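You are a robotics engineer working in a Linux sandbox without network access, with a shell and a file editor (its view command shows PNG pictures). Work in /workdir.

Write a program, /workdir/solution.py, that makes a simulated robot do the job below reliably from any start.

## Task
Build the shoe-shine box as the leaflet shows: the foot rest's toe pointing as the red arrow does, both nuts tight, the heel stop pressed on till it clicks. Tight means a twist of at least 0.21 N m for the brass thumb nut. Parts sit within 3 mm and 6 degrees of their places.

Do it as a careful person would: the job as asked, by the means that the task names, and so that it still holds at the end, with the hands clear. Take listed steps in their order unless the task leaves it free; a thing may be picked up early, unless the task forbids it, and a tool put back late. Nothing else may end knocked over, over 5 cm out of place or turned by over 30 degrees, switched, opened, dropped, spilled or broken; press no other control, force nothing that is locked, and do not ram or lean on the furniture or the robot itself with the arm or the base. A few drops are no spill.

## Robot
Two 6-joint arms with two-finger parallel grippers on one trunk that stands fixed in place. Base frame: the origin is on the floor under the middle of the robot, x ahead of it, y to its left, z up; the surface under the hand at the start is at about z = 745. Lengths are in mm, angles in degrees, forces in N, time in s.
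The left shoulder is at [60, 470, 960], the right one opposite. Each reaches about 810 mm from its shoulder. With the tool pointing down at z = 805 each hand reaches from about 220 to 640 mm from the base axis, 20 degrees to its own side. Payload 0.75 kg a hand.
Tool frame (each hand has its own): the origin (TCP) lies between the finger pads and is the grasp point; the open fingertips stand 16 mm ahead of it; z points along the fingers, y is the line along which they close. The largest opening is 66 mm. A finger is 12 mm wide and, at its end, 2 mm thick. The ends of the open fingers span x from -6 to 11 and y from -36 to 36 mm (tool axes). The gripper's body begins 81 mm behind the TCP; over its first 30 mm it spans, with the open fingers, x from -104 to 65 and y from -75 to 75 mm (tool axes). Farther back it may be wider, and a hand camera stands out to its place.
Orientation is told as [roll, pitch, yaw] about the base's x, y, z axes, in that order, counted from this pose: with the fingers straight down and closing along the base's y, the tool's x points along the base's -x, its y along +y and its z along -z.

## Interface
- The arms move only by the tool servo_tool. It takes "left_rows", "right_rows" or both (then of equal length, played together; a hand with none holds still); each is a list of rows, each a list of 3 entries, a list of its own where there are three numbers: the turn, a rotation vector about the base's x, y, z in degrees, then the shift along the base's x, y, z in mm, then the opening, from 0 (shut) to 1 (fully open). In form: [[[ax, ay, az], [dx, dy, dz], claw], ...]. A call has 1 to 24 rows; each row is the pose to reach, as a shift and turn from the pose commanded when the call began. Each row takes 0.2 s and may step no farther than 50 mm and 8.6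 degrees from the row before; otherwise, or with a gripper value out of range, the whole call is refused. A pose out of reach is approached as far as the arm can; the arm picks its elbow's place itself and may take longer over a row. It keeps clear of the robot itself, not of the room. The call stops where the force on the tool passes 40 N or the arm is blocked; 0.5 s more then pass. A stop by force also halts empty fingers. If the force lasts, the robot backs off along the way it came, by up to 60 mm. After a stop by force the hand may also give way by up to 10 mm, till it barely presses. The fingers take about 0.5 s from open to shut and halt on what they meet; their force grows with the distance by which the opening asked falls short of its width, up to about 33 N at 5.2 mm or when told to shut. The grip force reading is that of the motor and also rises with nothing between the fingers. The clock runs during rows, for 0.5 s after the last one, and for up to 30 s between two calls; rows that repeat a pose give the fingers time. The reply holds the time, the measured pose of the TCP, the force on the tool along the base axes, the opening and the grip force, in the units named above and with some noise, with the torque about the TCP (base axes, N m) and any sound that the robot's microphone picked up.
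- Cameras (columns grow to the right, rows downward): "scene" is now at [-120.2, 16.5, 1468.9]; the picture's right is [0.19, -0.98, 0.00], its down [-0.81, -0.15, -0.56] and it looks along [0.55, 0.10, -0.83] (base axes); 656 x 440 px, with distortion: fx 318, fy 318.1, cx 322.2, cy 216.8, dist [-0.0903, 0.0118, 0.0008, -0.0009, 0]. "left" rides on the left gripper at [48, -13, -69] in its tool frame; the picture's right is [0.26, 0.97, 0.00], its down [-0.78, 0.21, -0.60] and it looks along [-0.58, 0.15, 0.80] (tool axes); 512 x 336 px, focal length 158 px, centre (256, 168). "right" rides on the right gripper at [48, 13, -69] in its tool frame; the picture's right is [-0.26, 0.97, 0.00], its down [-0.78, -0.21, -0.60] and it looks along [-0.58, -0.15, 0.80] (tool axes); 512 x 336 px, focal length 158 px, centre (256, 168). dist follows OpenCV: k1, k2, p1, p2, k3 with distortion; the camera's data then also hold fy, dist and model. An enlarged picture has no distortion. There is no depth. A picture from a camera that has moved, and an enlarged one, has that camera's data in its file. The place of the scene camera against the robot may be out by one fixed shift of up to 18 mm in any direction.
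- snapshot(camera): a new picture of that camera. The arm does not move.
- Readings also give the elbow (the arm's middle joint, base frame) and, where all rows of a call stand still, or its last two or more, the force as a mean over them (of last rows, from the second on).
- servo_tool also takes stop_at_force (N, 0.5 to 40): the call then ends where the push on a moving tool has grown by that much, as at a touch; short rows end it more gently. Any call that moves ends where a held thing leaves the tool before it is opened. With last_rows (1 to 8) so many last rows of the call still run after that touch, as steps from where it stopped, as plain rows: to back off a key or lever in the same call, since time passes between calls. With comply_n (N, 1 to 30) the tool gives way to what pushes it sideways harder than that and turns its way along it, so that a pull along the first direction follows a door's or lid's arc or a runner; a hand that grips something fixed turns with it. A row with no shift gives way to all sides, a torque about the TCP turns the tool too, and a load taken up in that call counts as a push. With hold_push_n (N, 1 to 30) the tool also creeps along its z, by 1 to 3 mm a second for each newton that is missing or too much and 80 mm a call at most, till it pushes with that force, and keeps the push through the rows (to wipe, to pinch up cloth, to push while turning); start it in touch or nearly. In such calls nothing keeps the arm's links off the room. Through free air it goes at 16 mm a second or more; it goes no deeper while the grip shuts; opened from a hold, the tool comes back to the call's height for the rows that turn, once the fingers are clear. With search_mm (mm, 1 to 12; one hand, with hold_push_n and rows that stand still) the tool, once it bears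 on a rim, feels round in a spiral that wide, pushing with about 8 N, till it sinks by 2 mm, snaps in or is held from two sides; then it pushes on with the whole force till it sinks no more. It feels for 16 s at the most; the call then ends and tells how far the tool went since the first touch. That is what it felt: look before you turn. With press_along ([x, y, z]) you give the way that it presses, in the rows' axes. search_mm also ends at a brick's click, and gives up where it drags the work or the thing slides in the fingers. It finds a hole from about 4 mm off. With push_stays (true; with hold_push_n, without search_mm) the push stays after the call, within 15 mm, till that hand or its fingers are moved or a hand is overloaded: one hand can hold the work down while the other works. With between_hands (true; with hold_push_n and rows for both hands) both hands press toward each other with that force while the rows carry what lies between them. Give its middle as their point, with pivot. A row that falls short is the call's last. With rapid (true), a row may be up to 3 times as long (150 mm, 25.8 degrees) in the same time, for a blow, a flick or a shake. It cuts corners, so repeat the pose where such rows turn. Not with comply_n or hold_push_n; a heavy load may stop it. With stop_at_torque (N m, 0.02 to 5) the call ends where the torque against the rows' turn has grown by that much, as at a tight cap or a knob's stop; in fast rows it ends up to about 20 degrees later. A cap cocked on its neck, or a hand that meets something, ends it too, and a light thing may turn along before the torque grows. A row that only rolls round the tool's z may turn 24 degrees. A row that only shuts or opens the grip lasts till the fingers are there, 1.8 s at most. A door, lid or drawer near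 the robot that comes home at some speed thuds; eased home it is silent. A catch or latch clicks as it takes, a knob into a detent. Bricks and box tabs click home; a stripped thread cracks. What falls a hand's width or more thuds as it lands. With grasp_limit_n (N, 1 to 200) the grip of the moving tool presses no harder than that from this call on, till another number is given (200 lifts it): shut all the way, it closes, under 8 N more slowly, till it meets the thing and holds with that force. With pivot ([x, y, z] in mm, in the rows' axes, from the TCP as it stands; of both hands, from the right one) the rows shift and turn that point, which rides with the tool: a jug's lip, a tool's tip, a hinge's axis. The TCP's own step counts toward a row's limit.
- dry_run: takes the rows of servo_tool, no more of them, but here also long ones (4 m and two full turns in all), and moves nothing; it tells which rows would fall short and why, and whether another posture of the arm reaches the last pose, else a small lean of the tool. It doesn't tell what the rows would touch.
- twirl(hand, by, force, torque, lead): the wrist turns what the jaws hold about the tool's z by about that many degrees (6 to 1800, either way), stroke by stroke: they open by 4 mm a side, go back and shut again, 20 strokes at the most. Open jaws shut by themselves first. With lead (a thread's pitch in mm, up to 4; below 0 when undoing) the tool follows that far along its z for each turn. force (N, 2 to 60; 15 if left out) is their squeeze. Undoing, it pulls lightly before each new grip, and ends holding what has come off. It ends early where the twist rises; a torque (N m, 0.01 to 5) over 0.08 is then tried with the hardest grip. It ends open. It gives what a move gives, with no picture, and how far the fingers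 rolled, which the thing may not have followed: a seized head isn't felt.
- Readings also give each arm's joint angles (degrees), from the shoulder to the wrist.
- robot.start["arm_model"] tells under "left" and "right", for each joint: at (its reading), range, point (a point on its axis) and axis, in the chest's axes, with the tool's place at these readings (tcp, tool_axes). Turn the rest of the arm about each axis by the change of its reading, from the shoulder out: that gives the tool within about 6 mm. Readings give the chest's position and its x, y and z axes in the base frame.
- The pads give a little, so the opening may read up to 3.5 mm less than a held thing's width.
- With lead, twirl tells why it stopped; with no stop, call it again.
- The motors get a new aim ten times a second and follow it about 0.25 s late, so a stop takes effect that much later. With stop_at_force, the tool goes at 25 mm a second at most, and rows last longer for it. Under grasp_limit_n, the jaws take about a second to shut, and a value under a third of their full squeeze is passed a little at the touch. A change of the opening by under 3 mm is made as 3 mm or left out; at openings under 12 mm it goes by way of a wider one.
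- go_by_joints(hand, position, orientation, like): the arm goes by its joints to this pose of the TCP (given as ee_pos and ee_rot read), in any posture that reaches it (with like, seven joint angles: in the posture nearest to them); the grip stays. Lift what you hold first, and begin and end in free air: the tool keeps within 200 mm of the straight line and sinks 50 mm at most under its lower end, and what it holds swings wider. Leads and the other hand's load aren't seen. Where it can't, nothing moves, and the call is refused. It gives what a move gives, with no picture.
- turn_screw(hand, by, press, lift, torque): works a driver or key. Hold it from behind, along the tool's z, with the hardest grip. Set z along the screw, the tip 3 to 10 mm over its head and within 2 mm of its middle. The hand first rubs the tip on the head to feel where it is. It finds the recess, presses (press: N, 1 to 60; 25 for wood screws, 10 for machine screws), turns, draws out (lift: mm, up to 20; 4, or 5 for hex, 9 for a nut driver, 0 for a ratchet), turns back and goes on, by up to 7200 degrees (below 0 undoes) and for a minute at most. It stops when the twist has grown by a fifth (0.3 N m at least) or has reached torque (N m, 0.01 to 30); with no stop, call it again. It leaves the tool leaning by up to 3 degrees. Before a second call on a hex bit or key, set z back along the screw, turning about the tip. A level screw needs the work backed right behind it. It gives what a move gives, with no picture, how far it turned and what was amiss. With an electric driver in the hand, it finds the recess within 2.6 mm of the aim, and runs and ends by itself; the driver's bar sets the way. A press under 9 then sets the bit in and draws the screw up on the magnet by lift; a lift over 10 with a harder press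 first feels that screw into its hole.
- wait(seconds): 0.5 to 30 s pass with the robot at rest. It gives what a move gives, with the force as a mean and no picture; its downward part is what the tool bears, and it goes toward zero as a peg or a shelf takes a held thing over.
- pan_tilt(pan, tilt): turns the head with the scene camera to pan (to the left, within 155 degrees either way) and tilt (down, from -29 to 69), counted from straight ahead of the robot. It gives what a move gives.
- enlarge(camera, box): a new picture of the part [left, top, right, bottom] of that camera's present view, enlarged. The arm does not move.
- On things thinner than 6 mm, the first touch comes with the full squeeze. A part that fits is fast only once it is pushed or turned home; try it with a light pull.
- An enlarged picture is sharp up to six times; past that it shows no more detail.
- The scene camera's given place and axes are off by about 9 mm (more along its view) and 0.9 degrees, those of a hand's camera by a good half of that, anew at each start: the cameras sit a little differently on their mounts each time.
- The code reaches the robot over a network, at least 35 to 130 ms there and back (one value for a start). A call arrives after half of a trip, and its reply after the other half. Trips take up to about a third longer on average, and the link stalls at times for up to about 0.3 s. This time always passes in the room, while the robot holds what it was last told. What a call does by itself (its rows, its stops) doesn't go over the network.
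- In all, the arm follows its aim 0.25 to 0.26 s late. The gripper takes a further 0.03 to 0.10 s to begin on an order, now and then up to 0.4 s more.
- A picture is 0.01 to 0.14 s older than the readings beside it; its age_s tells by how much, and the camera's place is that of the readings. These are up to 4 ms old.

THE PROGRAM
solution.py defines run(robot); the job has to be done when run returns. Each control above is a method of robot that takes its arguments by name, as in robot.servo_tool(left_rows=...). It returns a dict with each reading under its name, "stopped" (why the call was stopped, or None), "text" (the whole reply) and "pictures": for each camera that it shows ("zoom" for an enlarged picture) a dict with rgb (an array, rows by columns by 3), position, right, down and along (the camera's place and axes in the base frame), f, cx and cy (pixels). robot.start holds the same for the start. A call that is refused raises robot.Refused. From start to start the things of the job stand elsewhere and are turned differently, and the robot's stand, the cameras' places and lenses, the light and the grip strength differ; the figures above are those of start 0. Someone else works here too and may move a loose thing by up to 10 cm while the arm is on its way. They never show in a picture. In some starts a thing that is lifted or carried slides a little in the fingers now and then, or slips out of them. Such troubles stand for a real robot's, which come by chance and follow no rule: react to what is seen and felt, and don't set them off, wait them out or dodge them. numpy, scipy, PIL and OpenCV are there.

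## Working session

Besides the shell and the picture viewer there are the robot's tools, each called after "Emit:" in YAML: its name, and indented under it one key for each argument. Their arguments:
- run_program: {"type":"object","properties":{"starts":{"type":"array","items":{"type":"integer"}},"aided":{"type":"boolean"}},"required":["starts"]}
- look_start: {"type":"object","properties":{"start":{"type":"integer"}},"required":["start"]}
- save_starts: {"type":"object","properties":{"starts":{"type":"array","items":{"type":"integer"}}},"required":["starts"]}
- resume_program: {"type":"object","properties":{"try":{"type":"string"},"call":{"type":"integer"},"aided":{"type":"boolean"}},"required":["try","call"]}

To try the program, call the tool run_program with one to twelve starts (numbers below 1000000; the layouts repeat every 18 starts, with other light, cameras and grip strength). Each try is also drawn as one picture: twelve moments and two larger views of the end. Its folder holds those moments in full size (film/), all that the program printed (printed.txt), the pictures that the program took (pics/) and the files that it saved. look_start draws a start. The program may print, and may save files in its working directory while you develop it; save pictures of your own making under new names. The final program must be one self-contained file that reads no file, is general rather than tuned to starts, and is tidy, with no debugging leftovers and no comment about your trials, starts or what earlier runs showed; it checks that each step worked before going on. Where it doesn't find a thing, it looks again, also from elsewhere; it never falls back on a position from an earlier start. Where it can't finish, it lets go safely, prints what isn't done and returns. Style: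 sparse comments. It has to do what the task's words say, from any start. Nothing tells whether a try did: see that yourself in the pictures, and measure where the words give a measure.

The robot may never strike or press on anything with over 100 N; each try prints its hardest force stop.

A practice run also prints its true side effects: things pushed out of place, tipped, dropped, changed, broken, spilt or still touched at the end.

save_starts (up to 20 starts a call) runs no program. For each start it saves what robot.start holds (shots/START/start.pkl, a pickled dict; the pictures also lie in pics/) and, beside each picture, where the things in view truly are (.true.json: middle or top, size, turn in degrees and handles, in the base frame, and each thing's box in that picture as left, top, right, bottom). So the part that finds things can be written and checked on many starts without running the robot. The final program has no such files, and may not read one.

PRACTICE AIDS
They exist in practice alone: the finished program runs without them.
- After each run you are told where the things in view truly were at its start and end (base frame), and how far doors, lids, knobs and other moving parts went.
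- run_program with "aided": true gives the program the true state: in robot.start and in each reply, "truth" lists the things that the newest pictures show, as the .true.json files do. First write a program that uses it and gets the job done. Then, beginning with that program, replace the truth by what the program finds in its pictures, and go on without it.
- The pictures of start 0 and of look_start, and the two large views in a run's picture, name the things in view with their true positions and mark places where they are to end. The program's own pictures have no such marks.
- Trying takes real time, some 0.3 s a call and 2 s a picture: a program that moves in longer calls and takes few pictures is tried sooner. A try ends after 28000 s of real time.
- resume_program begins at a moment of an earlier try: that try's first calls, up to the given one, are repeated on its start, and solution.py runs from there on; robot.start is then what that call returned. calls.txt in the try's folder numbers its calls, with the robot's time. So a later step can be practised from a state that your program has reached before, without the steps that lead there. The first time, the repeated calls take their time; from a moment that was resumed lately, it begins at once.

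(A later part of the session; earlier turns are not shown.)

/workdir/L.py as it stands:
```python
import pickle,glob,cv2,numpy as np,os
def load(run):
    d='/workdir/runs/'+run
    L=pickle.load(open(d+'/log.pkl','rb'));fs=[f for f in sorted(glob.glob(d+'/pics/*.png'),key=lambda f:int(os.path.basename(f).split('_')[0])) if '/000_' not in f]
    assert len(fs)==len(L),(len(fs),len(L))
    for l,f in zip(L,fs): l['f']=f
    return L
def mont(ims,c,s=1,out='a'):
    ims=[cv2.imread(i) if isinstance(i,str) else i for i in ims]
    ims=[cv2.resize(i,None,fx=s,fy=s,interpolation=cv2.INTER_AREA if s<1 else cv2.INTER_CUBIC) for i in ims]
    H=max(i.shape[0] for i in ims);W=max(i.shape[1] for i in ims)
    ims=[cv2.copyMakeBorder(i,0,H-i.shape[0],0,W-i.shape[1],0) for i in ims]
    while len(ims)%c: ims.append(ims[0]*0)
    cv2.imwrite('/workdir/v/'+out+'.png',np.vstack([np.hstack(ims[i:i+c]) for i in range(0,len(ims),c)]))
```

```bash
cd /workdir; cat src/e_arm.py
```

```text
# ---------------------------------------------------------------- the arms

UPPER, BEND, FOREARM, WRIST = np.hypot(59.5, 300), np.arctan2(59.5, 300), 300.0, 199.75
JOINT_LOW, JOINT_HIGH = np.array([[-110, -80, 13, -105, 8, -165], [110, 69.3, 170, 105, 124, 165]]) * DEG
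TIP = np.array([4.0, 0.0, 16.0])
BODY = Model(box((-38, 15), 150, (-105, -72), ROBOT), box((-40, 42), 84, (-200, -62), ROBOT), box((33, 67), 66, (-105, -58), ROBOT),
             box((-104, -35), 60, (-135, -81), ROBOT), box(100, 110, (-250, -150), ROBOT), step=6.0)
LINK = Model(box(90, 100, (-45, 320), ROBOT), step=12.0)
BASE_PLATE = Frame(np.eye(4), model=Model(box((-200, 180), 1200, (700, 835), ROBOT), step=20.0))
EYE = np.eye(4)


class Setback(Exception):
    """A step that failed in a way that a fresh look may mend."""


@functools.lru_cache(None)
def blind_fingers(width):
    return fingers(width, ROBOT)


class Arm:
    """Poses and joint angles are the true ones: the readings plus this arm's calibrated offsets."""

    def __init__(self, name):
        self.name, self.side = name, 1 if name == "left" else -1
        self.shoulder = np.array([60.0, 470 * self.side, 960])
        along = unit(np.array([-0.578, 0.1535 * self.side, 0.8015]))
        down = unit(np.cross(along, [0.2565 * self.side, 0.9665, 0]))
        self.mount = pose((47.84, -12.63 * self.side, -69.04), np.c_[np.cross(down, along), down, along])
        self.offsets, self.tool, self.held, self.cloth = np.zeros(6), Frame(EYE), None, None
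        self.opening, self.aim, self.slack = 66.0, np.zeros(6), np.zeros(6)
        # Per joint: what the gravity model leaves over and the half width of the friction band, with their covariance.
        self.play = np.c_[np.zeros(6), np.array([0.35, 0.65, 0.55, 0.1, 0.15, 0.35]) * DEG]
        self.play_cov = np.tile(np.diag([0.3, 0.15]) ** 2 * DEG ** 2, (6, 1, 1))

    def chain(self, q):
        R0 = rot_z(q[0])
        R1, R2 = R0 @ rot_y(q[1] + BEND), R0 @ rot_y(q[1] + q[2])
        elbow = self.shoulder + UPPER * R1[:, 2]
        R = R2 @ rot_z(q[3]) @ rot_y(q[4]) @ rot_z(q[5])
        return pose(self.shoulder, R1), pose(elbow, R2), pose(elbow + FOREARM * R2[:, 2] + WRIST * R[:, 2], R)

    def fk(self, q):
        return self.chain(q)[2]

    def jacobian(self, q):
        """In the tool's axes."""
        upper, fore, M = self.chain(q)
        wrist = M[:3, 3] - WRIST * M[:3, 2]
        axes = np.array([UP, upper[:3, 1], upper[:3, 1], fore[:3, 2], fore[:3, :3] @ rot_z(q[3])[:, 1], M[:3, 2]])
        lever = M[:3, 3] - np.array([self.shoulder, self.shoulder, fore[:3, 3], wrist, wrist, wrist])
        return np.vstack([M[:3, :3].T @ np.cross(axes, lever).T, M[:3, :3].T @ axes.T])

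    def ik(self, M, draw_in=False):
        """Joint angles for a pose, or None; with draw_in, a pose too far out is pulled toward the shoulder."""
        w = M[:3, 3] - WRIST * M[:3, 2] - self.shoulder
        r, most = np.hypot(w[0], w[1]), UPPER + FOREARM - (4.0 if draw_in else 0.3)
        if r * r + w[2] ** 2 > most ** 2:
            if not draw_in or abs(w[2]) > most:
                return None
            r = np.sqrt(most ** 2 - w[2] ** 2)
        bend = acos((r * r + w[2] ** 2 - UPPER ** 2 - FOREARM ** 2) / (2 * UPPER * FOREARM))
        q0 = np.arctan2(w[1], w[0])
        q1 = np.arctan2(r, w[2]) - np.arctan2(FOREARM * np.sin(bend), UPPER + FOREARM * np.cos(bend)) - BEND
        R = (rot_z(q0) @ rot_y(q1 + bend + BEND)).T @ M[:3, :3]
        q = np.array([q0, q1, bend + BEND, np.arctan2(R[1, 2], R[0, 2]), acos(R[2, 2]), np.arctan2(R[2, 1], -R[2, 0])])
        return q if (q - self.offsets > JOINT_LOW).all() and (q - self.offsets < JOINT_HIGH).all() else None

    def sag(self, q):
        """How far gravity draws each joint from its aim."""
        upper, fore, M = self.chain(q)
        out = np.array([np.cos(q[0]), np.sin(q[0]), 0])
        a, b, c = upper[:3, 2] @ out, fore[:3, 2] @ out, M[:3, 2] @ out
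        elbow = 3.75 * b + 0.74 * c
        return np.array([0, 0.15 * (6.15 * a + elbow), 0.2 * elbow, 0, 0, 0]) * DEG

    def read(self, reply):
        name = self.name
        q = np.delete(reply[name + "_joint angles"], 2) * DEG * ([-1, 1, 1, -1, 1, -1] if self.side > 0 else 1)
        M = pose(reply[name + "_ee_pos"], Rotation.from_euler("xyz", reply[name + "_ee_rot"], degrees=True).as_matrix() @ DOWN)
        scale = 1 / spread(0.03, 0.03)
        J = np.vstack([self.jacobian(q) * scale[:, None], np.eye(6) / (0.03 * DEG)])
        self.reading = q + np.linalg.lstsq(J, np.r_[untwist(inv(self.fk(q)) @ M) * scale, np.zeros(6)], rcond=None)[0]
        self.width, self.force = reply[name + "_grip_width"], np.array(reply[name + "_wrist_force"])
        self.tool.local = self.fk(self.q)

    @property
    def q(self):
        return self.reading + self.offsets

    def aim_for(self, q, slack):
        return q - self.offsets - self.sag(q) - self.play[:, 0] + self.play[:, 1] * slack

    def aims(self, path):
        """Aims that take the joints along a path, each one leading its joint by the friction band."""
        aims, before = [], self.q
        for q in path:
            self.slack = np.clip(self.slack + (q - before) / (0.025 * DEG), -1, 1)
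            aims.append(self.aim_for(q, self.slack))
            before = q
        return aims

    def learn(self, start):
        """Updates the friction model after a move through free air."""
        miss = self.aim_for(self.q, self.slack) - self.aim
        for j, travel in enumerate(self.reading - start):
            P = self.play_cov[j]
            P += np.diag([1, 0.1]) * (min(0.01 + 0.3 * abs(travel), 0.15) * DEG) ** 2
            if abs(self.slack[j]) == 1 and abs(miss[j]) < 2.5 * DEG:
                h = np.array([1, -self.slack[j]])
                gain = P @ h / (h @ P @ h + (0.07 * DEG) ** 2)
                self.play[j] += gain * miss[j]
                P -= np.outer(gain, h @ P)
        self.play[:, 1] = np.clip(self.play[:, 1], 0, 1.5 * DEG)

    def shape(self, q, width):
        upper, fore, M = self.chain(q)
        return [(blind_fingers(round(width)), M), (BODY, M), (LINK, fore), (LINK, upper)]

    def clearance(self, q, width, things, load=None, enough=30.0):
        """Least gap between the arm, with a (model, pose in the tool) load, and the things or the table."""
        shape = self.shape(q, width)[:3]
        shape += [(load[0], shape[0][1] @ load[1])] if load else []
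        least = enough
        for k, (model, M) in enumerate(shape):
            extra = (0, 4, 10, 0)[k]
            low = (model.corners @ M[2, :3]).min() + M[2, 3]
            least = min(least, low - TABLE_Z - extra)
            for thing in things + [BASE_PLATE]:
                W = thing.world
                if least > -3 and low - extra - least < W[2, 3] + (thing.model.body @ W[2, :3]).max() + 130 * (thing.kind == "floor"):
                    least = min(least, gap(model, M, thing.model, W, max(least, 0) + extra) - extra)
        return least

    def strain(self, q):
        """How much a posture costs in precision."""
        tilt = acos(-self.fk(q)[2, 2]) / DEG
        near_limit = np.maximum(1 - np.minimum(q - JOINT_LOW, JOINT_HIGH - q) / (np.array([1, 5, 28, 25, 18, 12]) * DEG), 0)
        return (tilt / 45) ** 2 + 3 * (near_limit ** 2).sum() + 0.05 * abs(q[5])

    def line(self, A, B, step=12.0):
        """Joint path of a straight move, with a short first row to take up the slack; None if out of reach."""
        length = max(norm(B[:3, 3] - A[:3, 3]), 250 * norm(rotvec(B[:3, :3] @ A[:3, :3].T)))
        n = int(length / step) + 1
        shares = ([0.7 / length] if length / n > 2.5 else []) + [(k + 1) / n for k in range(n)]
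        path = [self.ik(blend(A, B, s)) for s in shares]
        return None if any(q is None for q in path) else path

    def sweep(self, a, b, step=36.0):
        """Joint path of a move that is straight in the joints."""
        poses = [self.fk(a + (b - a) * k / 4) for k in range(5)]
        length = 4 * max(max(norm(B[:3, 3] - A[:3, 3]), 330 * norm(rotvec(B[:3, :3] @ A[:3, :3].T))) for A, B in zip(poses, poses[1:]))
        n = int(length / step) + 1
        return [a + (b - a) * (k + 1) / n for k in range(n)]

    def rise(self, q, things, load, least):
        """Postures above this one, 20 mm apart, as far up as they are free."""
        path, M = [q], self.fk(q)
        while len(path) < 17:
            q = self.ik(raised(M, 20 * len(path)), True)
            if q is None or self.clearance(q, self.opening, things, load, 12) < least:
                return
            path.append(q)
            yield q

    def route(self, goal, things):
        """A free joint path to the goal: up, across and down, as low as it can be."""
        load = self.held and (self.held.model, self.held.local)
        ends = [self.clearance(q, self.opening, things, load, 19) - 1 for q in (self.q, goal)]
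        across = self.sweep(self.q, goal, 15)
        if len(across) < 9 and all(self.clearance(q, self.opening, things, load, 19) > min(ends) for q in across):
            return self.sweep(self.q, goal)
        up, down = ([q] + list(self.rise(q, things, load, min(end, 6))) for q, end in zip((self.q, goal), ends))
        free = [[k for k, q in enumerate(side) if self.clearance(q, self.opening, things, load, 19) > 18] for side in (up, down)]
        for i, j in sorted(itertools.product(*[ks[::2] + ks[-1:] for ks in free]), key=lambda ij: sum(ij) + max(ij)):
            across = self.sweep(up[i], down[j], 18)
            if all(self.clearance(q, self.opening, things, load, 19) > 18 for q in across[len(across) // 2::-1] + across[len(across) // 2:]):
                return up[1:i + 1] + up[i:i + 1] * (i > 0) + self.sweep(up[i], down[j]) + down[j::-1] * (j > 0)
        return None


class Rig:
    """The robot: both arms and the three cameras."""

    def __init__(self, robot):
        self.robot, self.arms = robot, [Arm("left"), Arm("right")]
        self.head, self.lens, self.cloth = Frame(EYE), None, None
        self.take(robot.start)

    def take(self, reply):
        self.reply = reply
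        for arm in self.arms:
            arm.read(reply)

    def other(self, arm):
        return self.arms[arm is self.arms[0]]

    def send(self, aims, **options):
        """Plays joint aims, the same number for each arm given."""
        tracks = {arm: [arm.aim] + list(track) for arm, track in aims.items()}
        pieces = [1] + [max(len(arm.sweep(t[k], t[k + 1], 45)) for arm, t in tracks.items()) for k in range(len(next(iter(aims.values()))))]
        tracks = {arm: [t[k - 1] + (t[k] - t[k - 1]) * (i + 1) / pieces[k] for k in range(1, len(t)) for i in range(pieces[k])]
                  for arm, t in tracks.items()}
        for k in range(0, sum(pieces) - 1, 24):
            rows = {}
            for arm, track in tracks.items():
                A = arm.fk(arm.aim)
                rows[arm.name + "_rows"] = [[(rotvec(B[:3, :3] @ A[:3, :3].T) / DEG).tolist(), (B[:3, 3] - A[:3, 3]).tolist(), arm.opening / 66]
                                            for B in map(arm.fk, track[k:k + 24])]
                arm.aim = track[k:k + 24][-1]
            self.take(self.robot.servo_tool(**rows, **options))
            if self.reply["stopped"]:
                for arm in tracks:
                    arm.aim, arm.slack = arm.reading.copy(), np.zeros(6)
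                raise Setback("the %s arm was stopped: %s" % (" and ".join(a.name for a in tracks), self.reply["stopped"]))

    def follow(self, arm, path, free=True, **options):
        if path is None:
            raise Setback("the %s arm has no free way" % arm.name)
        start = arm.reading
        self.send({arm: arm.aims(path)}, **options)
        if free:
            arm.learn(start)

    def straight(self, arm, M, step=12.0, free=True):
        self.follow(arm, arm.line(arm.tool.world, M, step), free)

    def settle(self, arm, M, points=(TIP,), within=0.6, tries=5):
        """Corrects until these points of the tool are where the pose M puts them."""
        for _ in range(tries):
            if norm(apply(M, points) - apply(arm.tool.world, points), axis=1).max() < within:
                break
            self.straight(arm, M)

    def relax(self, arm):
        arm.slack = np.zeros(6)
        self.send({arm: [arm.aim_for(arm.q, arm.slack)]})

    def grip(self, arm, width, **options):
        arm.opening = float(np.clip(width, 0, 66))
        self.send({arm: [arm.aim] * 2}, **options)

    def reset(self, arm, q):
        """Goes by the joints, after which the commanded pose is known again."""
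        arm.aim, arm.slack = arm.aim_for(q, 0), np.zeros(6)
        M = arm.fk(arm.aim)
        like = np.insert(arm.aim * ([-1, 1, 1, -1, 1, -1] if arm.side > 0 else 1), 2, 0) / DEG
        self.take(self.robot.go_by_joints(hand=arm.name, position=M[:3, 3].tolist(), like=like.tolist(),
                                          orientation=Rotation.from_matrix(M[:3, :3] @ DOWN).as_euler("xyz", degrees=True).tolist()))

    def enlarge(self, camera, uv, size, zoom=6):
        low, high = uv.min(0), uv.max(0)
        half = size / 2 * np.clip(((high - low) / size).max(), 1 / zoom, 1)
        centre = np.clip((low + high) / 2, half, size - half)
        reply = self.robot.enlarge(camera=camera, box=[int(round(v)) for v in np.r_[centre - half, centre + half]])
        return reply["pictures"]["zoom"]

    def scene_picture(self, points):
        lens = self.lens
        p = apply(inv(self.head.world), points)
        xy = p[:, :2] / p[:, 2:]
        r2 = (xy * xy).sum(1, keepdims=True)
        uv = lens["f"] * xy * (1 + lens["dist"][0] * r2 + lens["dist"][1] * r2 * r2) + [lens["cx"], lens["cy"]]
        return self.enlarge("scene", uv, np.array(lens["rgb"].shape[1::-1]))

    def scene_view(self, picture):
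        blockers = [Frame(M, model=model) for arm in self.arms for model, M in arm.shape(arm.q, arm.width)]
        return View(picture, self.head, self.cloth, blockers)

    def hand_view(self, arm, points, tool=None):
        """An enlarged picture that holds the points; its camera rides on a copy of the tool's frame."""
        tool = tool or Frame(arm.tool.world)
        camera = Frame(arm.mount, tool)
        p = apply(inv(camera.world), points)
        size = np.array([512, 336])
        uv = np.clip(size / 2 + 157.8 * p[:, :2] / np.maximum(p[:, 2:], 10), 0, size)
        return View(self.enlarge(arm.name, uv, size), camera, arm.cloth, [Frame(EYE, tool, blind_fingers(round(arm.width)))])
```

```bash
cd /workdir; cat src/f_plan.py; cat t19.py t17.py x/dv2.py
```

```text
# ---------------------------------------------------------------- planning

Grasp = namedtuple("Grasp", "pose width cost fine")
Step = namedtuple("Step", "kind poses entry aside")
Move = namedtuple("Move", "cost arm grasp target")
PAD = np.array([4.0, 0.0, 12.0])
HOVER, SPARE = 9.0, 13.0


def grasps_at(point, azimuth, width, tilts, cost=0.0, fine=True):
    """Tool poses in a part's frame that close along a level line; only `fine` ones are used to fit the part."""
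    for tilt, roll in itertools.product(tilts, (0, np.pi)):
        R = rot_z(azimuth * DEG) @ rot_y(tilt * DEG) @ DOWN @ rot_z(roll)
        yield Grasp(pose(point - R @ PAD, R), width, cost, fine)


@functools.lru_cache(None)
def grasps(kind):
    some, many, around = range(-36, 37, 6), [*range(-110, 111, 10), -55, 55], range(0, 180, 15)
    sets = {
        "post": [((0, 0, z), a, 28, many, c) for z, c in ((78, 0), (86, 0.3), (58, 0.5)) for a in (0, 90)]
        + [((0, 0, 107), a, 8, (-62, -57, -52, -45, 45, 52, 57, 62), 1.5, False) for a in range(0, 180, 10)]
        + [((0, 0, z), a + off, 28 + 0.38 * abs(off), (-110, -90, -70, 70, 90, 110), 1 + abs(off) / 12, False)
           for z in (40, 58, 78) for a in (0, 90) for off in (-22, -12, 12, 22)]
        + [((0, 0, z), a, 28, (-120, -105, -90, -75, -60, 60, 75, 90, 105, 120), 0.8, False) for z in (28, 42) for a in (0, 90)],
        "side wall": [((x * s, 0, 41), 0, 6, some, c) for x, c in ((11, 0), (35, 1.5)) for s in SIGNS],
        "end wall": [((x * s, 0, z), 0, 6, some, (x / 36) ** 2 + (z - 69) / 10) for x in (16, 22, 28, 34) for z in (69, 75) for s in SIGNS],
        "divider": [((x, 0, 42), 0, 6, some, abs(x) / 25) for x in (-25, 0, 25)],
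        "rail": [((0, y, 8.5), 90, 28, some, abs(y) / 30, abs(y) < 30) for y in (-68, -45, -20, 0, 20, 45, 68)],
        "bridge": [((x, 0, 8.5), 0, 40, some, abs(x) / 25, abs(x) < 30) for x in (-75, -18, 0, 18, 75)],
        "foot rest": [((x, 0, 8), 0, 51 + 0.126 * (x + 20), some, abs(x - 5) / 25, abs(x) < 30) for x in (-40, -15, 5, 25)],
        "nut": [((0, 0, 10), a, 29, (0,)) for a in around] + [((0, 0, 10), a, 29, (-35, -25, -15, 15, 25, 35), 0, False) for a in around],
        "pillar": [((0, 0, 28), a, 28, range(-48, 49, 12)) for a in around],
        "heel stop": [((0, 0, 10), a, w, tilts, (a == 0) / 3, tilts is not some) for a, w in ((90, 17.8), (0, 37.6)) for tilts in ((0,), some)]}
    model = MODELS[kind]
    return [g for s in sets[kind] for g in grasps_at(*s)
            if gap(BODY, g.pose, model, EYE, 9) > 8 and gap(blind_fingers(round(g.width + SPARE)), g.pose, model, EYE, 3) > 2]


def steps():
    """The leaflet's steps, in the floor's frame; `entry` is the height at which a part first meets its mates."""
    def step(kind, x, y, z, yaw, entry, turns, aside=(0, 0)):
        return Step(kind, [flat(x, y, z, yaw) @ turn for turn in turns], entry, np.r_[aside, 0.0])
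    any_turn = [flat(0, 0, 0, a * DEG) for a in range(0, 360, 30)]
    return [[step("post", 112 * a, 66 * b, 4, k * np.pi / 2, 14, [EYE]) for k, (a, b) in enumerate(CORNERS)],
            [step("side wall", 0, 73.5 * s, 18, 0, 84, HALF_TURNS) for s in SIGNS],
            [step("end wall", 119.5 * s, 0, 18, np.pi / 2, 84, HALF_TURNS, (11 * s, 0)) for s in SIGNS],
            [step("divider", 0, 0, 18, np.pi / 2, 55, HALF_TURNS)],
            [step("rail", 112 * s, 0, 102, 0, 41, HALF_TURNS) for s in SIGNS],
            [step("bridge", 0, 0, 116, 0, 27, HALF_TURNS)],
            [step("nut", 112 * s, 0, 130, 0, 13, any_turn) for s in SIGNS],
            [step("pillar", 45 * s, 0, 130, 0, 11, any_turn) for s in SIGNS],
            [step("foot rest", 0, 0, 164, 0, 11, [EYE])],
            [step("heel stop", -77, 0, 177, 0, 9, HALF_TURNS)]]


def backed(M, distance):
    """The tool drawn upward within the plane of its fingers."""
    return pose(distance * unit(UP - M[2, 1] * M[:3, 1])) @ M


def effort(arm, M, rise):
    """Strain of working at a tool pose and `rise` above it."""
    if M[2, 2] < -0.25:
        low = arm.ik(M)
        high = None if low is None else arm.ik(raised(M, rise))
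        if high is not None:
            return max(arm.strain(low), arm.strain(high))
    return np.inf


def roomy(arm, M, grasp, things, least=2.0):
    """Whether the opened hand can come to this grasp and leave it."""
    postures = (arm.ik(backed(M, d), d > 0) for d in (0, 14, 30, 50))
    return all(q is not None and arm.clearance(q, min(grasp.width + SPARE, 66), things, None, least + 1) > least for q in postures)


def picks(arms, thing, source):
    rise = 20 if "wall" in thing.kind or thing.kind == "divider" else 8
    moves = [Move(g.cost + 0.6 * effort(arm, source @ g.pose, rise), arm, g, source) for arm in arms for g in grasps(thing.kind)]
    return sorted((m for m in moves if m.cost < np.inf), key=lambda m: m.cost)


def fittings(moves, floor, open_steps):
    """Each pick carried on to each open place."""
    out = [Move(m.cost + 1.5 * effort(m.arm, floor @ M @ m.grasp.pose, step.entry + HOVER), m.arm, m.grasp, (step, M))
           for m in moves if m.grasp.fine for step in open_steps for M in step.poses]
    return sorted((m for m in out if m.cost < np.inf), key=lambda m: m.cost)


def direct_move(arms, thing, floor, open_steps, things):
    others = [t for t in things if t is not thing]
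    verdicts = {}
    for m in fittings(picks(arms, thing, thing.world), floor, open_steps):
        key = m.arm, id(m.grasp)
        if key not in verdicts:
            verdicts[key] = roomy(m.arm, thing.world @ m.grasp.pose, m.grasp, others)
        if verdicts[key] and roomy(m.arm, floor @ m.target[1] @ m.grasp.pose, m.grasp, others, 1.0):
            return m
    return None


def free_spots(things, table, keep_off):
    """Spots on the bare table, and the room around each."""
    taken = np.vstack([apply(t.world, t.model.cloud) for t in things] + [apply(M, MODELS["floor"].cloud) for M in keep_off])
    spots = np.array([p for p in itertools.product(range(250, 700, 25), range(-550, 680, 25)) if cv2.pointPolygonTest(table, p, True) > 50])
    for M, model in [(t.world, t.model) for t in things] + [(M, MODELS["floor"]) for M in keep_off]:
        spots = spots[model.distance(apply(inv(M), np.c_[spots, np.full(len(spots), TABLE_Z + 3)])) > 0]
    room = cKDTree(taken[:, :2]).query(spots)[0]
    return spots[room > 34], room[room > 34]


def staged_move(arms, thing, floor, open_steps, things, table, keep_off=()):
    """A move to a free spot on the table from which the part is fitted more easily."""
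    others, kind, source = [t for t in things if t is not thing], thing.kind, thing.world
    upright = source[2, 2] > 0.9
    first = list(itertools.islice((m for m in picks(arms, thing, source) if roomy(m.arm, source @ m.grasp.pose, m.grasp, others)),
                                  16 if upright else 50))
    ends = fittings([Move(g.cost, arm, g, None) for arm in arms for g in grasps(kind)], floor, open_steps)
    second = list({id(m.grasp): m for m in ends[::-1] if m.arm is ends[0].arm}.values())
    second = sorted(second, key=lambda m: m.cost)[:26 if upright else 70]
    if not first or not second:
        return None
    second += [Move(second[0].cost + 1.5 + g.cost, second[0].arm, g, None) for g in grasps(kind) if not g.fine and kind != "post"][::2]
    spots, room = free_spots(others, table, keep_off)
    giver, taker = (norm(spots - moves[0].arm.shoulder[:2], axis=1) for moves in (first, second))
    away, roominess = norm(spots - source[:2, 3], axis=1), np.minimum(room, 60 + thing.model.radius / 2)
    ranks = [abs(taker - 450) / 4 + away / 10, abs(giver - 590) / 2 + away / 20, np.maximum(np.maximum(giver, taker), 550) / 2 + away / 4]
    chosen, options = [], []
    for n, rank in enumerate(ranks):
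        for k in np.argsort(rank - roominess):
            if len(chosen) < 6 * (n + 1) and all(norm(spots[k] - spots[j]) > 30 for j in chosen):
                chosen.append(k)
    rests = [np.eye(3)] + [levelled(source[:3, :3])] * (not upright)
    for k, rest, yaw in itertools.product(chosen, rests, range(0, 360, 15 if kind not in ROUND else 45)):
        M = rest_on(kind, rot_z(yaw * DEG) @ rest, *spots[k])
        if all(gap(thing.model, M, model, W, 19) > 18 for model, W in [(t.model, t.world) for t in others] + [(MODELS["floor"], F) for F in keep_off]):
            puts = sorted((m.cost + 0.6 * effort(m.arm, M @ m.grasp.pose, 8), i) for i, m in enumerate(first))[:2]
            if puts[0][0] < np.inf:
                takes = sorted((m.cost + 0.6 * effort(m.arm, M @ m.grasp.pose, 8), i) for i, m in enumerate(second))[:3]
                crowding = (max(90 - room[k], 0) / 60) ** 2 + away[k] / 1000
                options += [(a + b + crowding, M, first[i], second[j]) for (a, i), (b, j) in itertools.product(puts, takes) if a + b < np.inf]
    for cost, M, a, b in sorted(options, key=lambda o: o[0]):
        if all(roomy(m.arm, M @ m.grasp.pose, m.grasp, others) for m in (a, b)):
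            return Move(cost, a.arm, a.grasp, M)
    return None


def levelled(R):
    """The nearest turn with one of its axes plumb."""
    k = np.argmax(abs(R[2]))
    axis = R[:, k] * np.sign(R[2, k])
    return rotmat(unit(np.cross(axis, UP)) * acos(axis[2])) @ R


def rod_grasp(arm, floor, end, tilt, swing, roll):
    p = apply(floor, (112 * end, 0, 118))
    R = rot_z(np.arctan2(*(p - arm.shoulder)[1::-1]) + swing * DEG) @ rot_y(-tilt * DEG) @ DOWN @ rot_z(roll * DEG)
    return pose(p - R @ PAD, R)


def rod_holds(arms, poses, ends):
    """A hold on its rod for each arm that lasts through these poses of the floor."""
    ranked = []
    for arm, end in zip(arms, ends):
        holds = [(end, *h) for h in itertools.product(range(0, 60, 6), (0, -25, 25, -70, 70), (0, 180))]
        costs = [max(effort(arm, rod_grasp(arm, M, *h), 15) for M in (poses[0], poses[len(poses) // 2], poses[-1])) for h in holds]
        ranked.append(sorted((c, h) for c, h in zip(costs, holds) if c < 4.5)[:12])
    for (_, left), (_, right) in sorted(itertools.product(*ranked), key=lambda pair: pair[0][0] + pair[1][0]):
        postures = [[arm.ik(rod_grasp(arm, M, *h)) for arm, h in zip(arms, (left, right))] for M in poses]
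        if all(q is not None for qs in postures for q in qs) and all(
                gap(*a, *b, 21) > 20 for qs in postures[::2] for a in arms[0].shape(qs[0], 66)[:3] for b in arms[1].shape(qs[1], 66)[:3]):
            return (left, right), postures
    return None


def floor_move(arms, worker, floor, things):
    """How to carry the floor by its rods to where the worker reaches it well: legs of (poses, holds), and what is in the way."""
    fixed = [t for t in things if t.kind in ("rack", "leaflet")]
    parts = [t for t in things if t.parent is None and t is not floor and t not in fixed]
    model, start = floor.model, floor.world
    before = {t: gap(model, start, t.model, t.world, 15) for t in fixed + parts}

    def touched(poses, among):
        return [t for t in among if before[t] < 2 and t in parts
                or any(gap(model, M, t.model, t.world, 15) < min(14, before[t] - 1.5) for M in poses)]

    sites = []
    for x, y, turn, way in itertools.product(range(302, 440, 12), range(0, 190, 10), (0, -8, 8, -16, 16), SIGNS):
        M = flat(x, y * worker.side, TABLE_Z, (90 * way + turn) * DEG)
        swing = abs(wrap(yaw_of(M) - yaw_of(start)))
        far = max(norm(apply(M, (112 * s, 0, 0))[:2] - worker.shoulder[:2]) for s in SIGNS)
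        if apply(M, model.body)[:, 0].min() > 204 and swing < 115 * DEG and far < 590:
            sites.append(((max(far - 525, 0) / 25) ** 2 + x / 50 + y / 150 + (turn / 12) ** 2 + swing, M))
    sites = itertools.islice(((c, M) for c, M in sorted(sites, key=lambda s: s[0])
                              if all(gap(model, M, t.model, t.world, 16) > 15 for t in fixed)), 12)
    ways = []
    for cost, M in sites:
        for dx, dy, share in [(0, 0, 0.5)] + list(itertools.product((-50, 0), (-120, -60, 0), (0, 0.5, 1))):
            via = pose((start[:3, 3] + M[:3, 3]) / 2 + (dx, dy, 0), blend(start, M, share)[:3, :3])
            poses = [blend(A, B, k / 8) for A, B in ((start, via), (via, M)) for k in range(1, 9)]
            if min(apply(P, model.body)[:, 0].min() for P in poses) > 196 and not touched(poses, fixed):
                in_way = touched(poses[1::2], parts)
                ways.append((cost + len(in_way) + np.hypot(dx, dy) / 200 + abs(share - 0.5) / 2, [start] + poses))
                if not in_way or len(ways) % 4 == 0:
                    break
    for _, poses in sorted(ways, key=lambda w: w[0]):
        ends = [np.sign(poses[-1][1, 0]) * arm.side for arm in arms]
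        for cuts in ((0, 16), (0, 8, 16), (0, 3, 9, 16)):
            legs = [(poses[a:b + 1], rod_holds(arms, poses[a:b + 1], ends)) for a, b in zip(cuts, cuts[1:])]
            if all(holds for _, holds in legs):
                brushed = [t for t in parts if any(arm.clearance(q, 40, [t], None, 13) < 12
                                                   for _, holds in legs for qs in holds[1][::2] for arm, q in zip(arms, qs))]
                return [(leg, holds[0]) for leg, holds in legs], list(dict.fromkeys(touched(poses, parts) + brushed))
    return None
exec(open('x/dv2.py').read())
W=pickle.load(open('x/worlds.pkl','rb'));arms=[Arm('left'),Arm('right')]
def tl(M): return acos(-M[2,2])/DEG
for s in map(int,sys.argv[1:]):
    t0=time.time();T=[Frame(M,kind=k) for k,M in W[s][0]];table=W[s][1];o=str(s);ST=steps()
    rack=[t for t in T if t.kind=='rack'][0];floor=[t for t in T if t.kind=='floor'][0];T+=[Frame(flat(x,0,6,np.pi/2),rack,kind=kk) for x,kk in RACK_SLOTS]
    for gi,g in enumerate(ST):
        if gi in(0,4):
            r=floor_move(arms,arms[gi>0],floor,T)
            if r is None: o+=' NO FLOOR MOVE';break
            legs,way=r;poses=[M for l in legs for M in l[0]];F=poses[-1];o+=' F(%d,%d,%d)%s'%(*F[:2,3],yaw_of(F)/DEG,[[h[1] for h in l[1]] for l in legs])
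            for t in way:
                m=staged_move(arms,t,F,[g for g in ST if g[0].kind==t.kind][0] if (t.kind=='post')==(gi==0) else [g for g in ST if g[0].kind==t.kind][0],T,table,poses[::2]) if (t.kind=='post')==(gi==0) else staged_move(arms,t,flat(302,-95,745,yaw_of(F)),[g for g in ST if g[0].kind==t.kind][0],T,table,poses[::2]+[flat(302,-95,745,np.pi/2)])
                if m: o+=' c:%s(%d,%d)'%(t.kind[:3],*m.target[:2,3]);t.local=m.target
                else: o+=' c:%s FAIL'%t.kind
            floor.local=F;o+=' |'
        g=list(g);n=0
        while g:
            cand=[t for t in T if t.kind==g[0].kind and t.parent is not floor]
            d=[(direct_move(arms,t,F,g,T),t) for t in cand];good=[x for x in d if x[0]]
            m,t=min(good,key=lambda x:x[0].cost) if good else (None,cand[0])
            if (m is None or m.cost>1.5) and n<5:
                for t in ([t] if m else cand):
                    st=staged_move(arms,t,F,g,T,table)
                    if st: break
                if st and (m is None or st.cost+.3<m.cost):
                    o+=' [%s%s %.1f t%d (%d,%d)%s]'%(t.kind[:2],st.arm.name[0].upper(),st.cost,tl(t.world@st.grasp.pose),*st.target[:2,3],'' if st.target[2,2]>.9 else 'lie');t.local=st.target;n+=1;continue
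            if m is None: o+=' %s FAIL'%t.kind;step=g[0];M=step.poses[0]
            else:
                step,M=m.target
                if m.cost>.6 or m.arm is not arms[gi>3]: o+=' %s%s%.1f/%d'%(t.kind[:2],m.arm.name[0].upper(),m.cost,tl(F@M@m.grasp.pose))
            t.parent,t.local=floor,M;g=[x for x in g if x is not step]
    print(o,'%.0fs'%(time.time()-t0),flush=True)
exec(open('x/dv2.py').read())
def survey(s):
    L=[l for l in load(RUNS[s]) if l['tag']=='tile'];cam=Frame(camof(L[0]));v=View(mosaic([picof(l) for l in L]),cam);v.cloth=cloth_hue(v)
    t0=time.time();S=Survey(v);floor=Frame(np.eye(4),kind='floor')
    floor.local=next(S.poses(floor,[],1))
    es,_=fit([(v,floor)],{cam:spread((9,9,14),.7),floor:loose(floor,6,4)},[],25,(8,5,4))
    floor.local=floor.local@HALF_TURNS[arrow_end(floor,[v])]
    S=Survey(v);lf=Frame(S.leaflet(),kind='leaflet');fit([(v,lf)],{lf:loose(lf,12,1.5)},[],30,(6,))
    rack=Frame(np.eye(4),kind='rack');T=[floor,lf,rack]+[Frame(flat(x,0,6,np.pi/2),rack,kind=kk) for x,kk in RACK_SLOTS]
    lost=locate([rack],T,[S])
    fit([(v,t) for t in T],{cam:spread(3,.3),**{t:loose(t,2,1) for t in T[:3]}},T,None,(6,4));S=Survey(v,S.table)
    P=[Frame(np.eye(4),kind=k) for k,n in list(KIT.items())[5:] for i in range(n)];T+=P
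    lost+=locate(P,T,[S]);dt=time.time()-t0
    return v,T,[0 if t in lost else 1 if t.parent or t is lf else judge(t,T,[v]) for t in T],dt
ims=[]
for s in map(int,sys.argv[1:]):
    v,T,sc,dt=survey(s);tr=[(kindof(t['name']),np.array(t['centre'])) for t in truth(s)]
    f=[t for t in truthposes(s) if t[0]=='floor'][0][1];G=f@inv(T[0].world)
    out=[]
    for t,c in zip(T,sc):
        d=[norm(apply(G@t.world,t.model.centre)-p) for k,p in tr if k==t.kind]
        if t.parent is None and t.kind!='leaflet': out.append('%s %.2f'%(t.kind[:3],c)+(' !%d'%min(d) if d and min(d)>8 else ''))
    print(s,'%.0fs'%dt,*out)
    ims.append(draw(v,[Edges(v,t,T,4) for t in T])[:, 150:1650])
mont(ims,1 if len(ims)<3 else 2,1 if len(ims)<3 else .63)
import sys,json,time,pickle,os;sys.path.insert(0,'/workdir')
import glob
for _f in sorted(glob.glob('/workdir/src/*.py')): exec(compile(open(_f).read(),_f,'exec'))
from L import load,mont
np.set_printoptions(precision=2,suppress=True,linewidth=170)
U6=np.array([1,1,1,DEG,DEG,DEG])
RUNS=['006_start%d'%s for s in range(12)]+['007_start%d'%s for s in range(12,18)]
MOUNTS=pickle.load(open('/workdir/x/mounts.pkl','rb'))
def truth(s): return json.load(open('/workdir/shots/%d/pics/000_scene.true.json'%s))['things']
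def picof(l): return {**l['pic'],'rgb':cv2.imread(l['f'])[:,:,::-1]}
def camof(l):
    p=l['pic'];R=np.c_[p['right'],p['down'],p['along']];u,_,v=np.linalg.svd(R);return pose(p['position'],u@v)
def tcp(l,h): return pose(l['read'][h+'_ee_pos'],Rotation.from_euler('xyz',l['read'][h+'_ee_rot'],degrees=True).as_matrix()@DOWN)
def draw(v,es,s=1):
    o=cv2.resize((255*(np.clip(v.rgb[:,:,::-1],0,255)/255)**.75).astype('u1'),None,fx=s,fy=s,interpolation=cv2.INTER_CUBIC)
    for e in es:
        if e.view is v and e.count:
            g=(e.weight*np.exp(-.5*(e.offset/1.3)**2)).max(1)
            for u,k in zip(e.uv,g): cv2.circle(o,tuple(np.round(((u+.5)*s-.5)*16).astype(int)),8,(0,255,0) if k>.3 else (0,0,255),-1,cv2.LINE_8,4)
    return o
def rect(v,M,x,y,s=4,grid=10):
    X,Y=np.meshgrid(np.arange(x[0],x[1],1/s),np.arange(y[1],y[0],-1/s))
    o=(255*(np.clip(v.colours(v.pixels(apply(M,np.stack([X,Y,X*0],-1))))[:,:,::-1],0,255)/255.)**.7).astype('u1').copy()
    for g in range(-1000,1000,grid):
        if x[0]<=g<x[1]: u=int(round((g-x[0])*s));o[::3,u]=(255,255,0);cv2.putText(o,str(g),(u+1,10),0,.33,(255,255,255))
        if y[0]<g<=y[1]: w=int(round((y[1]-g)*s));o[w,::3]=(255,255,0);cv2.putText(o,str(g),(1,w-1),0,.33,(255,255,255))
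    return o
KIND={'floor':'floor','post':'post','side':'side wall','tall end':'end wall','divider':'divider','rail':'rail','bridge':'bridge','pillar':'pillar','rest':'foot rest','nut':'nut','heel':'heel stop'}
def kindof(n): return [v for k,v in KIND.items() if k in n][0]
def truthposes(s):
    out=[]
    for t in truth(s):
        k=kindof(t['name'])
        if t['tilt']>20: continue
        M=flat(*t['centre'][:2],t['foot_top_z'][0],t['yaw']*DEG)@flat(-2.5*(k=='foot rest'),0);out.append((k,M))
    d=[M for k,M in out if k=='divider'][0];w=[M for k,M in out if 'wall' in k];u=unit(np.mean([M[:3,3] for M in w],0)-d[:3,3])
    out.append(('rack',flat(*(d[:2,3]+94*u[:2]),745,np.arctan2(u[1],u[0]))));return out
def scene(s):
    C,T=pickle.load(open('/workdir/x/cams.pkl','rb'))[s];v=View(mosaic([picof(l) for l in load(RUNS[s]) if l['tag']=='tile']),Frame(C))
    T=[(k,Frame(M,model=MODELS[k])) for k,M in T];return v,T
def owners(solids,step=1.0):
    out=[];base=0
    for points,_ in solids:
        hull=ConvexHull(points);_,first,face=np.unique(hull.equations.round(4)+0.0,axis=0,return_index=True,return_inverse=True);face=face.ravel()
        for i,j in zip(*np.nonzero(face[:,None]<face[hull.neighbors])):
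            ia,ib=np.delete(hull.simplices[i],j);n=int(np.ceil(norm(points[ib]-points[ia])/step))
            out+= [(base+ia,base+ib,(k+.5)/n) for k in range(n)]
        base+=len(points)
    return np.array(out)
def tune(f,d,sets,its=(8,6,5,4,4),sig=2.,least=.25):
    """sets: (views, frames with this model, other things, free)"""
    keys=list(d)
    for R in its:
        S=f(**d);m=Model(*S);ow=owners(S);ia,ib,fr=ow[:,0].astype(int),ow[:,1].astype(int),ow[:,2:];dP=[]
        for k in keys: c=(np.vstack([p for p,_ in f(**{**d,k:d[k]+.01})])-m.corners)/.01;dP.append(c[ia]*(1-fr)+c[ib]*fr)
        Hs=np.eye(len(keys))/sig**2;g=np.zeros(len(keys));keep=[];alles=[]
        for views,Fs,others,free in sets:
            for F in Fs: F.model=m
            Js=[];es=[];frames=list(free)
            for v in views:
                for F in Fs+[o for o in others if any(fr_ in v.frame.chain() for fr_ in frames)]:
                    e=Edges(v,F,Fs+others,R if F in Fs else 4,most=500)
                    if not e.count or e.share(R/2)<least: continue
                    M=inv(v.frame.world)@F.world;p=e.p;pull=np.c_[e.across,-(e.across*p[:,:2]).sum(1)/p[:,2]]*(v.f/p[:,2:])@M[:3,:3]
                    Js.append(np.c_[e.jacobian(frames),np.array([(pull*x[e.index]).sum(1)*(F in Fs) for x in dP]).T]);es.append(e)
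            if not es: continue
            n=6*len(frames);s=np.r_[np.concatenate(list(free.values()))+1e-6,np.full(len(keys),sig)];info=np.diag(1/s**2)
            x,H,_=settle(np.vstack(Js),np.vstack([e.offset for e in es]),np.vstack([e.weight for e in es]),info,0*s,0*s,[R/2,R/2,R/3,R/4,R/4])
            Sx=inv(inv(H)[n:,n:]);Hs+=Sx-info[n:,n:];g+=Sx@x[n:];keep.append((frames,x,H,n));alles+=[e for e in es if e.thing in Fs]
        dx=np.linalg.solve(Hs,g)
        for frames,x,H,n in keep:
            for F,vv in zip(frames,(x[:n]-np.linalg.solve(H[:n,:n],H[:n,n:]@(dx-x[n:]))).reshape(-1,6)): F.local=F.local@twist(vv)
        for k,x in zip(keys,dx): d[k]+=x
    print(', '.join('%s=%.2f(%.2f)'%(k,d[k],e) for k,e in zip(keys,np.sqrt(np.diag(inv(Hs))))),'share %.2f'%np.mean([e.share() for e in alles]));return alles
def handviews(s,cloth=True):
    _,extra,hv=pickle.load(open('/workdir/x/col2.pkl','rb'));L=load(RUNS[s]);out=[]
    for h in('left','right'):
        for i,M in hv[s,h][1]:
            tool=Frame(M);out.append(View(picof(L[i]),Frame(MOUNTS[RUNS[s],h],tool),hv[s,h][0] if cloth else None,[Frame(np.eye(4),tool,fingers(66,ROBOT))]))
    return out,[(k,Frame(M,model=MODELS[k])) for k,M in extra[s]]
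```

View /workdir/start0/pics/000_scene.png

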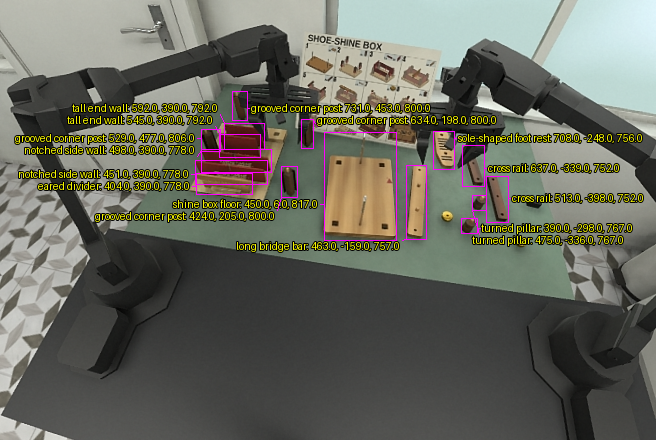

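```bash
cd /workdir; grep -l "mounts.pkl','wb\|col2.pkl','wb\|col.pkl','wb" t*.py x/*.py; for f in $(grep -l "mounts.pkl','wb\|col2.pkl','wb" t*.py x/*.py); do echo "## $f"; cut -c1-260 $f | head -40; done; echo; cat L.py | cut -c1-200; head -12 runs/010*/calls.txt | cut -c1-200; ls runs/010*/ | head
```

```text
t13.py
t14.py
t5.py
## t14.py
exec(open('x/dv2.py').read())
# labelled colours from scene and hand views
rng=np.random.default_rng(0);R=[];AD=pickle.load(open('x/armdata.pkl','rb'));extra={};hv={}
def blobs(v,mask,lo,hi,z):
    n,lab,st,ce=cv2.connectedComponentsWithStats(cv2.morphologyEx(mask.astype('u1'),cv2.MORPH_OPEN,np.ones((5,5))))
    out=[]
    for k in np.argsort(-st[:,4]):
        if lo<st[k,4]<hi:
            r=v.rays(ce[k][None])[0];e=v.frame.world[:3,3];p=e+r*(745+z-e[2])/r[2]
            if 240<p[0]<860 and -600<p[1]<100 and not(p[0]>690 and p[1]>-230): out.append(p)
    return out
def sample(v,T,n):
    TT=[t for _,t in T];rows=[]
    for k,t in T+[('all',None)]:
        if t is None: uv=v.pixels(np.c_[rng.uniform(240,680,n*2),rng.uniform(-450,570,n*2),np.full(n*2,745)])
        else:
            c=apply(inv(v.frame.world)@t.world,t.model.corners)
            if c[:,2].min()<30: continue
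            uv=v.project(c);uv=rng.uniform(uv.min(0),uv.max(0),(n*(3 if k in('floor','rack','foot rest') else 1),2))
        uv=uv[v.holds(uv,3)]
        if len(uv)<3: continue
        m=np.array([v.trace(uv+d,TT)[1] for d in([0,0],[2,0],[-2,0],[0,2],[0,-2])]);ok=(m==m[0]).all(0)&((m[0]!=CLOTH)|(t is None)|(k!='floor'));rows.append(np.c_[tone(v.colours(uv[None]))[0]-v.cloth,m[0]][ok])
    return np.vstack(rows)
for s in range(18):
    v,T=scene(s);v.cloth=cl=cloth_hue(v);tn=tone(v.rgb)-cl;v.cloth=None
    nuts=blobs(v,(tn[...,1]<-.15)&(tn[...,0]<.14-.22*tn[...,1])&(tn[...,0]>.05),150,1500,10)[:2];heel=blobs(v,(tn[...,2]<4.2)&(abs(tn[...,0]-.13)<.07)&(tn[...,1]>.03),300,1800,8)[:1];o=[]
    for k,ps in(('nut',nuts),('heel stop',heel)):
        for p in ps:
            best=[]
            for y in range(0,180,20 if k!='nut' else 180):
                F=Frame(flat(p[0],p[1],745,y*DEG),model=MODELS[k]);es,_=fit([(v,F)],{F:spread([3,3,0],[0,0,10*(k!='nut')])},reach=14);best.append((es[0].share(),F))
            q,F=max(best,key=lambda b:b[0]);o.append('%s(%d,%d)%.1f'%(k[0],*F.local[:2,3],q))
            if q>.55: T.append((k,F))
    extra[s]=[(k,F.local) for k,F in T];v.cloth=cl;R.append(sample(v,T,300));L=load(RUNS[s]);cs={}
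    for d in AD:
        if d['s']==s and d['tag']=='floor' and d['share']>.8:
            l=L[d['i']];tool=Frame(d['true'].copy());w=View(picof(l),Frame(MOUNTS[RUNS[s],d['h']],tool),None,[Frame(np.eye(4),tool,fingers(66,FINGER))])
            fit([(w,t) for k,t in T if k in('floor','bridge','rail','side wall','post','foot rest')],{tool:spread(2,.5)},[t for _,t in T],rounds=(10,5));cs.setdefault(d['h'],[]).append((w,cloth_hue(w),d['i'],tool.local))
    for h,c in cs.items():
        m=np.median([x[1] for x in c],0);o.append(str(m[:2])+str(np.std([x[1] for x in c],0)[:2]));hv[s,h]=(m,[(x[2],x[3]) for x in c])
## t5.py
exec(open('x/dv.py').read())
P=dict(x0=-1.5,x1=5.5,yi=0.,yo=2.,b0=-18.,b1=17.,i0=4.5,i1=4.5,o1=21.)
def jaws(w,x0,x1,yi,yo,b0,b1,i0,i1,o1):
    out=[]
    for s in(-1,1):
        p=np.array([(x0,yi,16),(x1,yi,16),(x0,yo,16),(x1,yo,16),(b0,i0,-30),(b1,i1,-30),(b0+2,o1-2,-30),(b1,o1,-30)])
        out.append(((p+[0,w/2,0])*[1,s,1],BLACK))
    return out
def block(w): return Model(*[box((-30,27),sorted((s*(w/2+1),s*(w/2+30))),(-60,-27),ROBOT) for s in(-1,1)])
sets=[];W=Frame(pose((0,0,1000),DOWN))
for r in RUNS:
    L=load(r)
    for h in('left','right'):
        ls=[l for l in L if l['tag']=='finger' and l['cam']==h]
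        F=Frame(inv(tcp(ls[0],h))@camof(ls[0]),W);sets.append((r,h,F,F.local.copy(),[(viewof(l,F),l['read'][h+'_grip_width']) for l in ls]))
print([w for _,w in sets[0][4]],sets[0][3])
keys=list(P)
for it,R in enumerate((0,14,10,8,6,4,4,4)):
    Hs=np.eye(len(keys))/3**2;g=np.zeros(len(keys));ims=[];sh=[]
    for r,h,F,F0,vs in sets:
        J=[];es=[];pairs=[]
        for v,w in vs:
            v.blockers=[Frame(np.eye(4),W,model=block(w))];pairs.append((v,Frame(np.eye(4),W,model=Model(*jaws(w,**P)))))
        if it in(0,3): F.local=F0.copy();es,_=fit(pairs,{F:spread(3.5,.6)},reach=50,rounds=(14,))
        if it==0: continue
        es=[]
        for (v,T),(_,w) in zip(pairs,vs):
            e=Edges(v,T,[],R);ow=owners(jaws(w,**P));ia,ib,fr=ow[:,0].astype(int),ow[:,1].astype(int),ow[:,2:]
            M=inv(F.local);p=e.p;pull=np.c_[e.across,-(e.across*p[:,:2]).sum(1)/p[:,2]]*(v.f/p[:,2:])@M[:3,:3];cols=[]
            for k in keys:
                c=(np.vstack([p for p,_ in jaws(w,**{**P,k:P[k]+.01})])-T.model.corners)/.01;cols.append((pull*(c[ia]*(1-fr)+c[ib]*fr)[e.index]).sum(1))
            J.append(np.c_[e.jacobian([F]),np.array(cols).T]);es.append(e)
        J=np.vstack(J);off=np.vstack([e.offset for e in es]);wt=np.vstack([e.weight for e in es]);info=np.diag(1/np.r_[spread(3.5,.5),np.full(len(keys),3.)]**2)*5
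        away=np.r_[untwist(inv(F0)@F.local),np.zeros(len(keys))]
        x,H,_=settle(J,off,wt,info,-info@away,np.zeros(len(info)),[R/2,R/2,R/3,R/4])
        S=inv(inv(H)[6:,6:]);Hs+=S-info[6:,6:];g+=S@x[6:];F.x=x;F.H=H;sh.append(np.mean([e.share(1.5) for e in es]));F.es=es
    if it==0: continue
    d=np.linalg.solve(Hs,g)
    for r,h,F,F0,vs in sets: F.local=F.local@twist(F.x[:6]-np.linalg.solve(F.H[:6,:6],F.H[:6,6:]@(d-F.x[6:])))
    for k,dx in zip(keys,d): P[k]+=dx

import pickle,glob,cv2,numpy as np,os
def load(run):
    d='/workdir/runs/'+run
    L=pickle.load(open(d+'/log.pkl','rb'));fs=[f for f in sorted(glob.glob(d+'/pics/*.png'),key=lambda f:int(os.path.basename(f).split('_')[0])) if '/000_' not in f]
    assert len(fs)==len(L),(len(fs),len(L))
    for l,f in zip(L,fs): l['f']=f
    return L
def mont(ims,c,s=1,out='a'):
    ims=[cv2.imread(i) if isinstance(i,str) else i for i in ims]
    ims=[cv2.resize(i,None,fx=s,fy=s,interpolation=cv2.INTER_AREA if s<1 else cv2.INTER_CUBIC) for i in ims]
    H=max(i.shape[0] for i in ims);W=max(i.shape[1] for i in ims)
    ims=[cv2.copyMakeBorder(i,0,H-i.shape[0],0,W-i.shape[1],0) for i in ims]
    while len(ims)%c: ims.append(ims[0]*0)
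    cv2.imwrite('/workdir/v/'+out+'.png',np.vstack([np.hstack(ims[i:i+c]) for i in range(0,len(ims),c)]))
1 1.6 s go_by_joints
2 2.6 s go_by_joints
3 3.4 s servo_tool
4 4.2 s servo_tool
5 5.0 s servo_tool
6 5.8 s servo_tool
7 6.5 s servo_tool
8 7.3 s servo_tool
9 8.1 s servo_tool
10 8.9 s servo_tool
11 9.7 s servo_tool
12 10.5 s servo_tool
calls.txt
film
film.png
log.pkl
pics
printed.txt
solution.py
```

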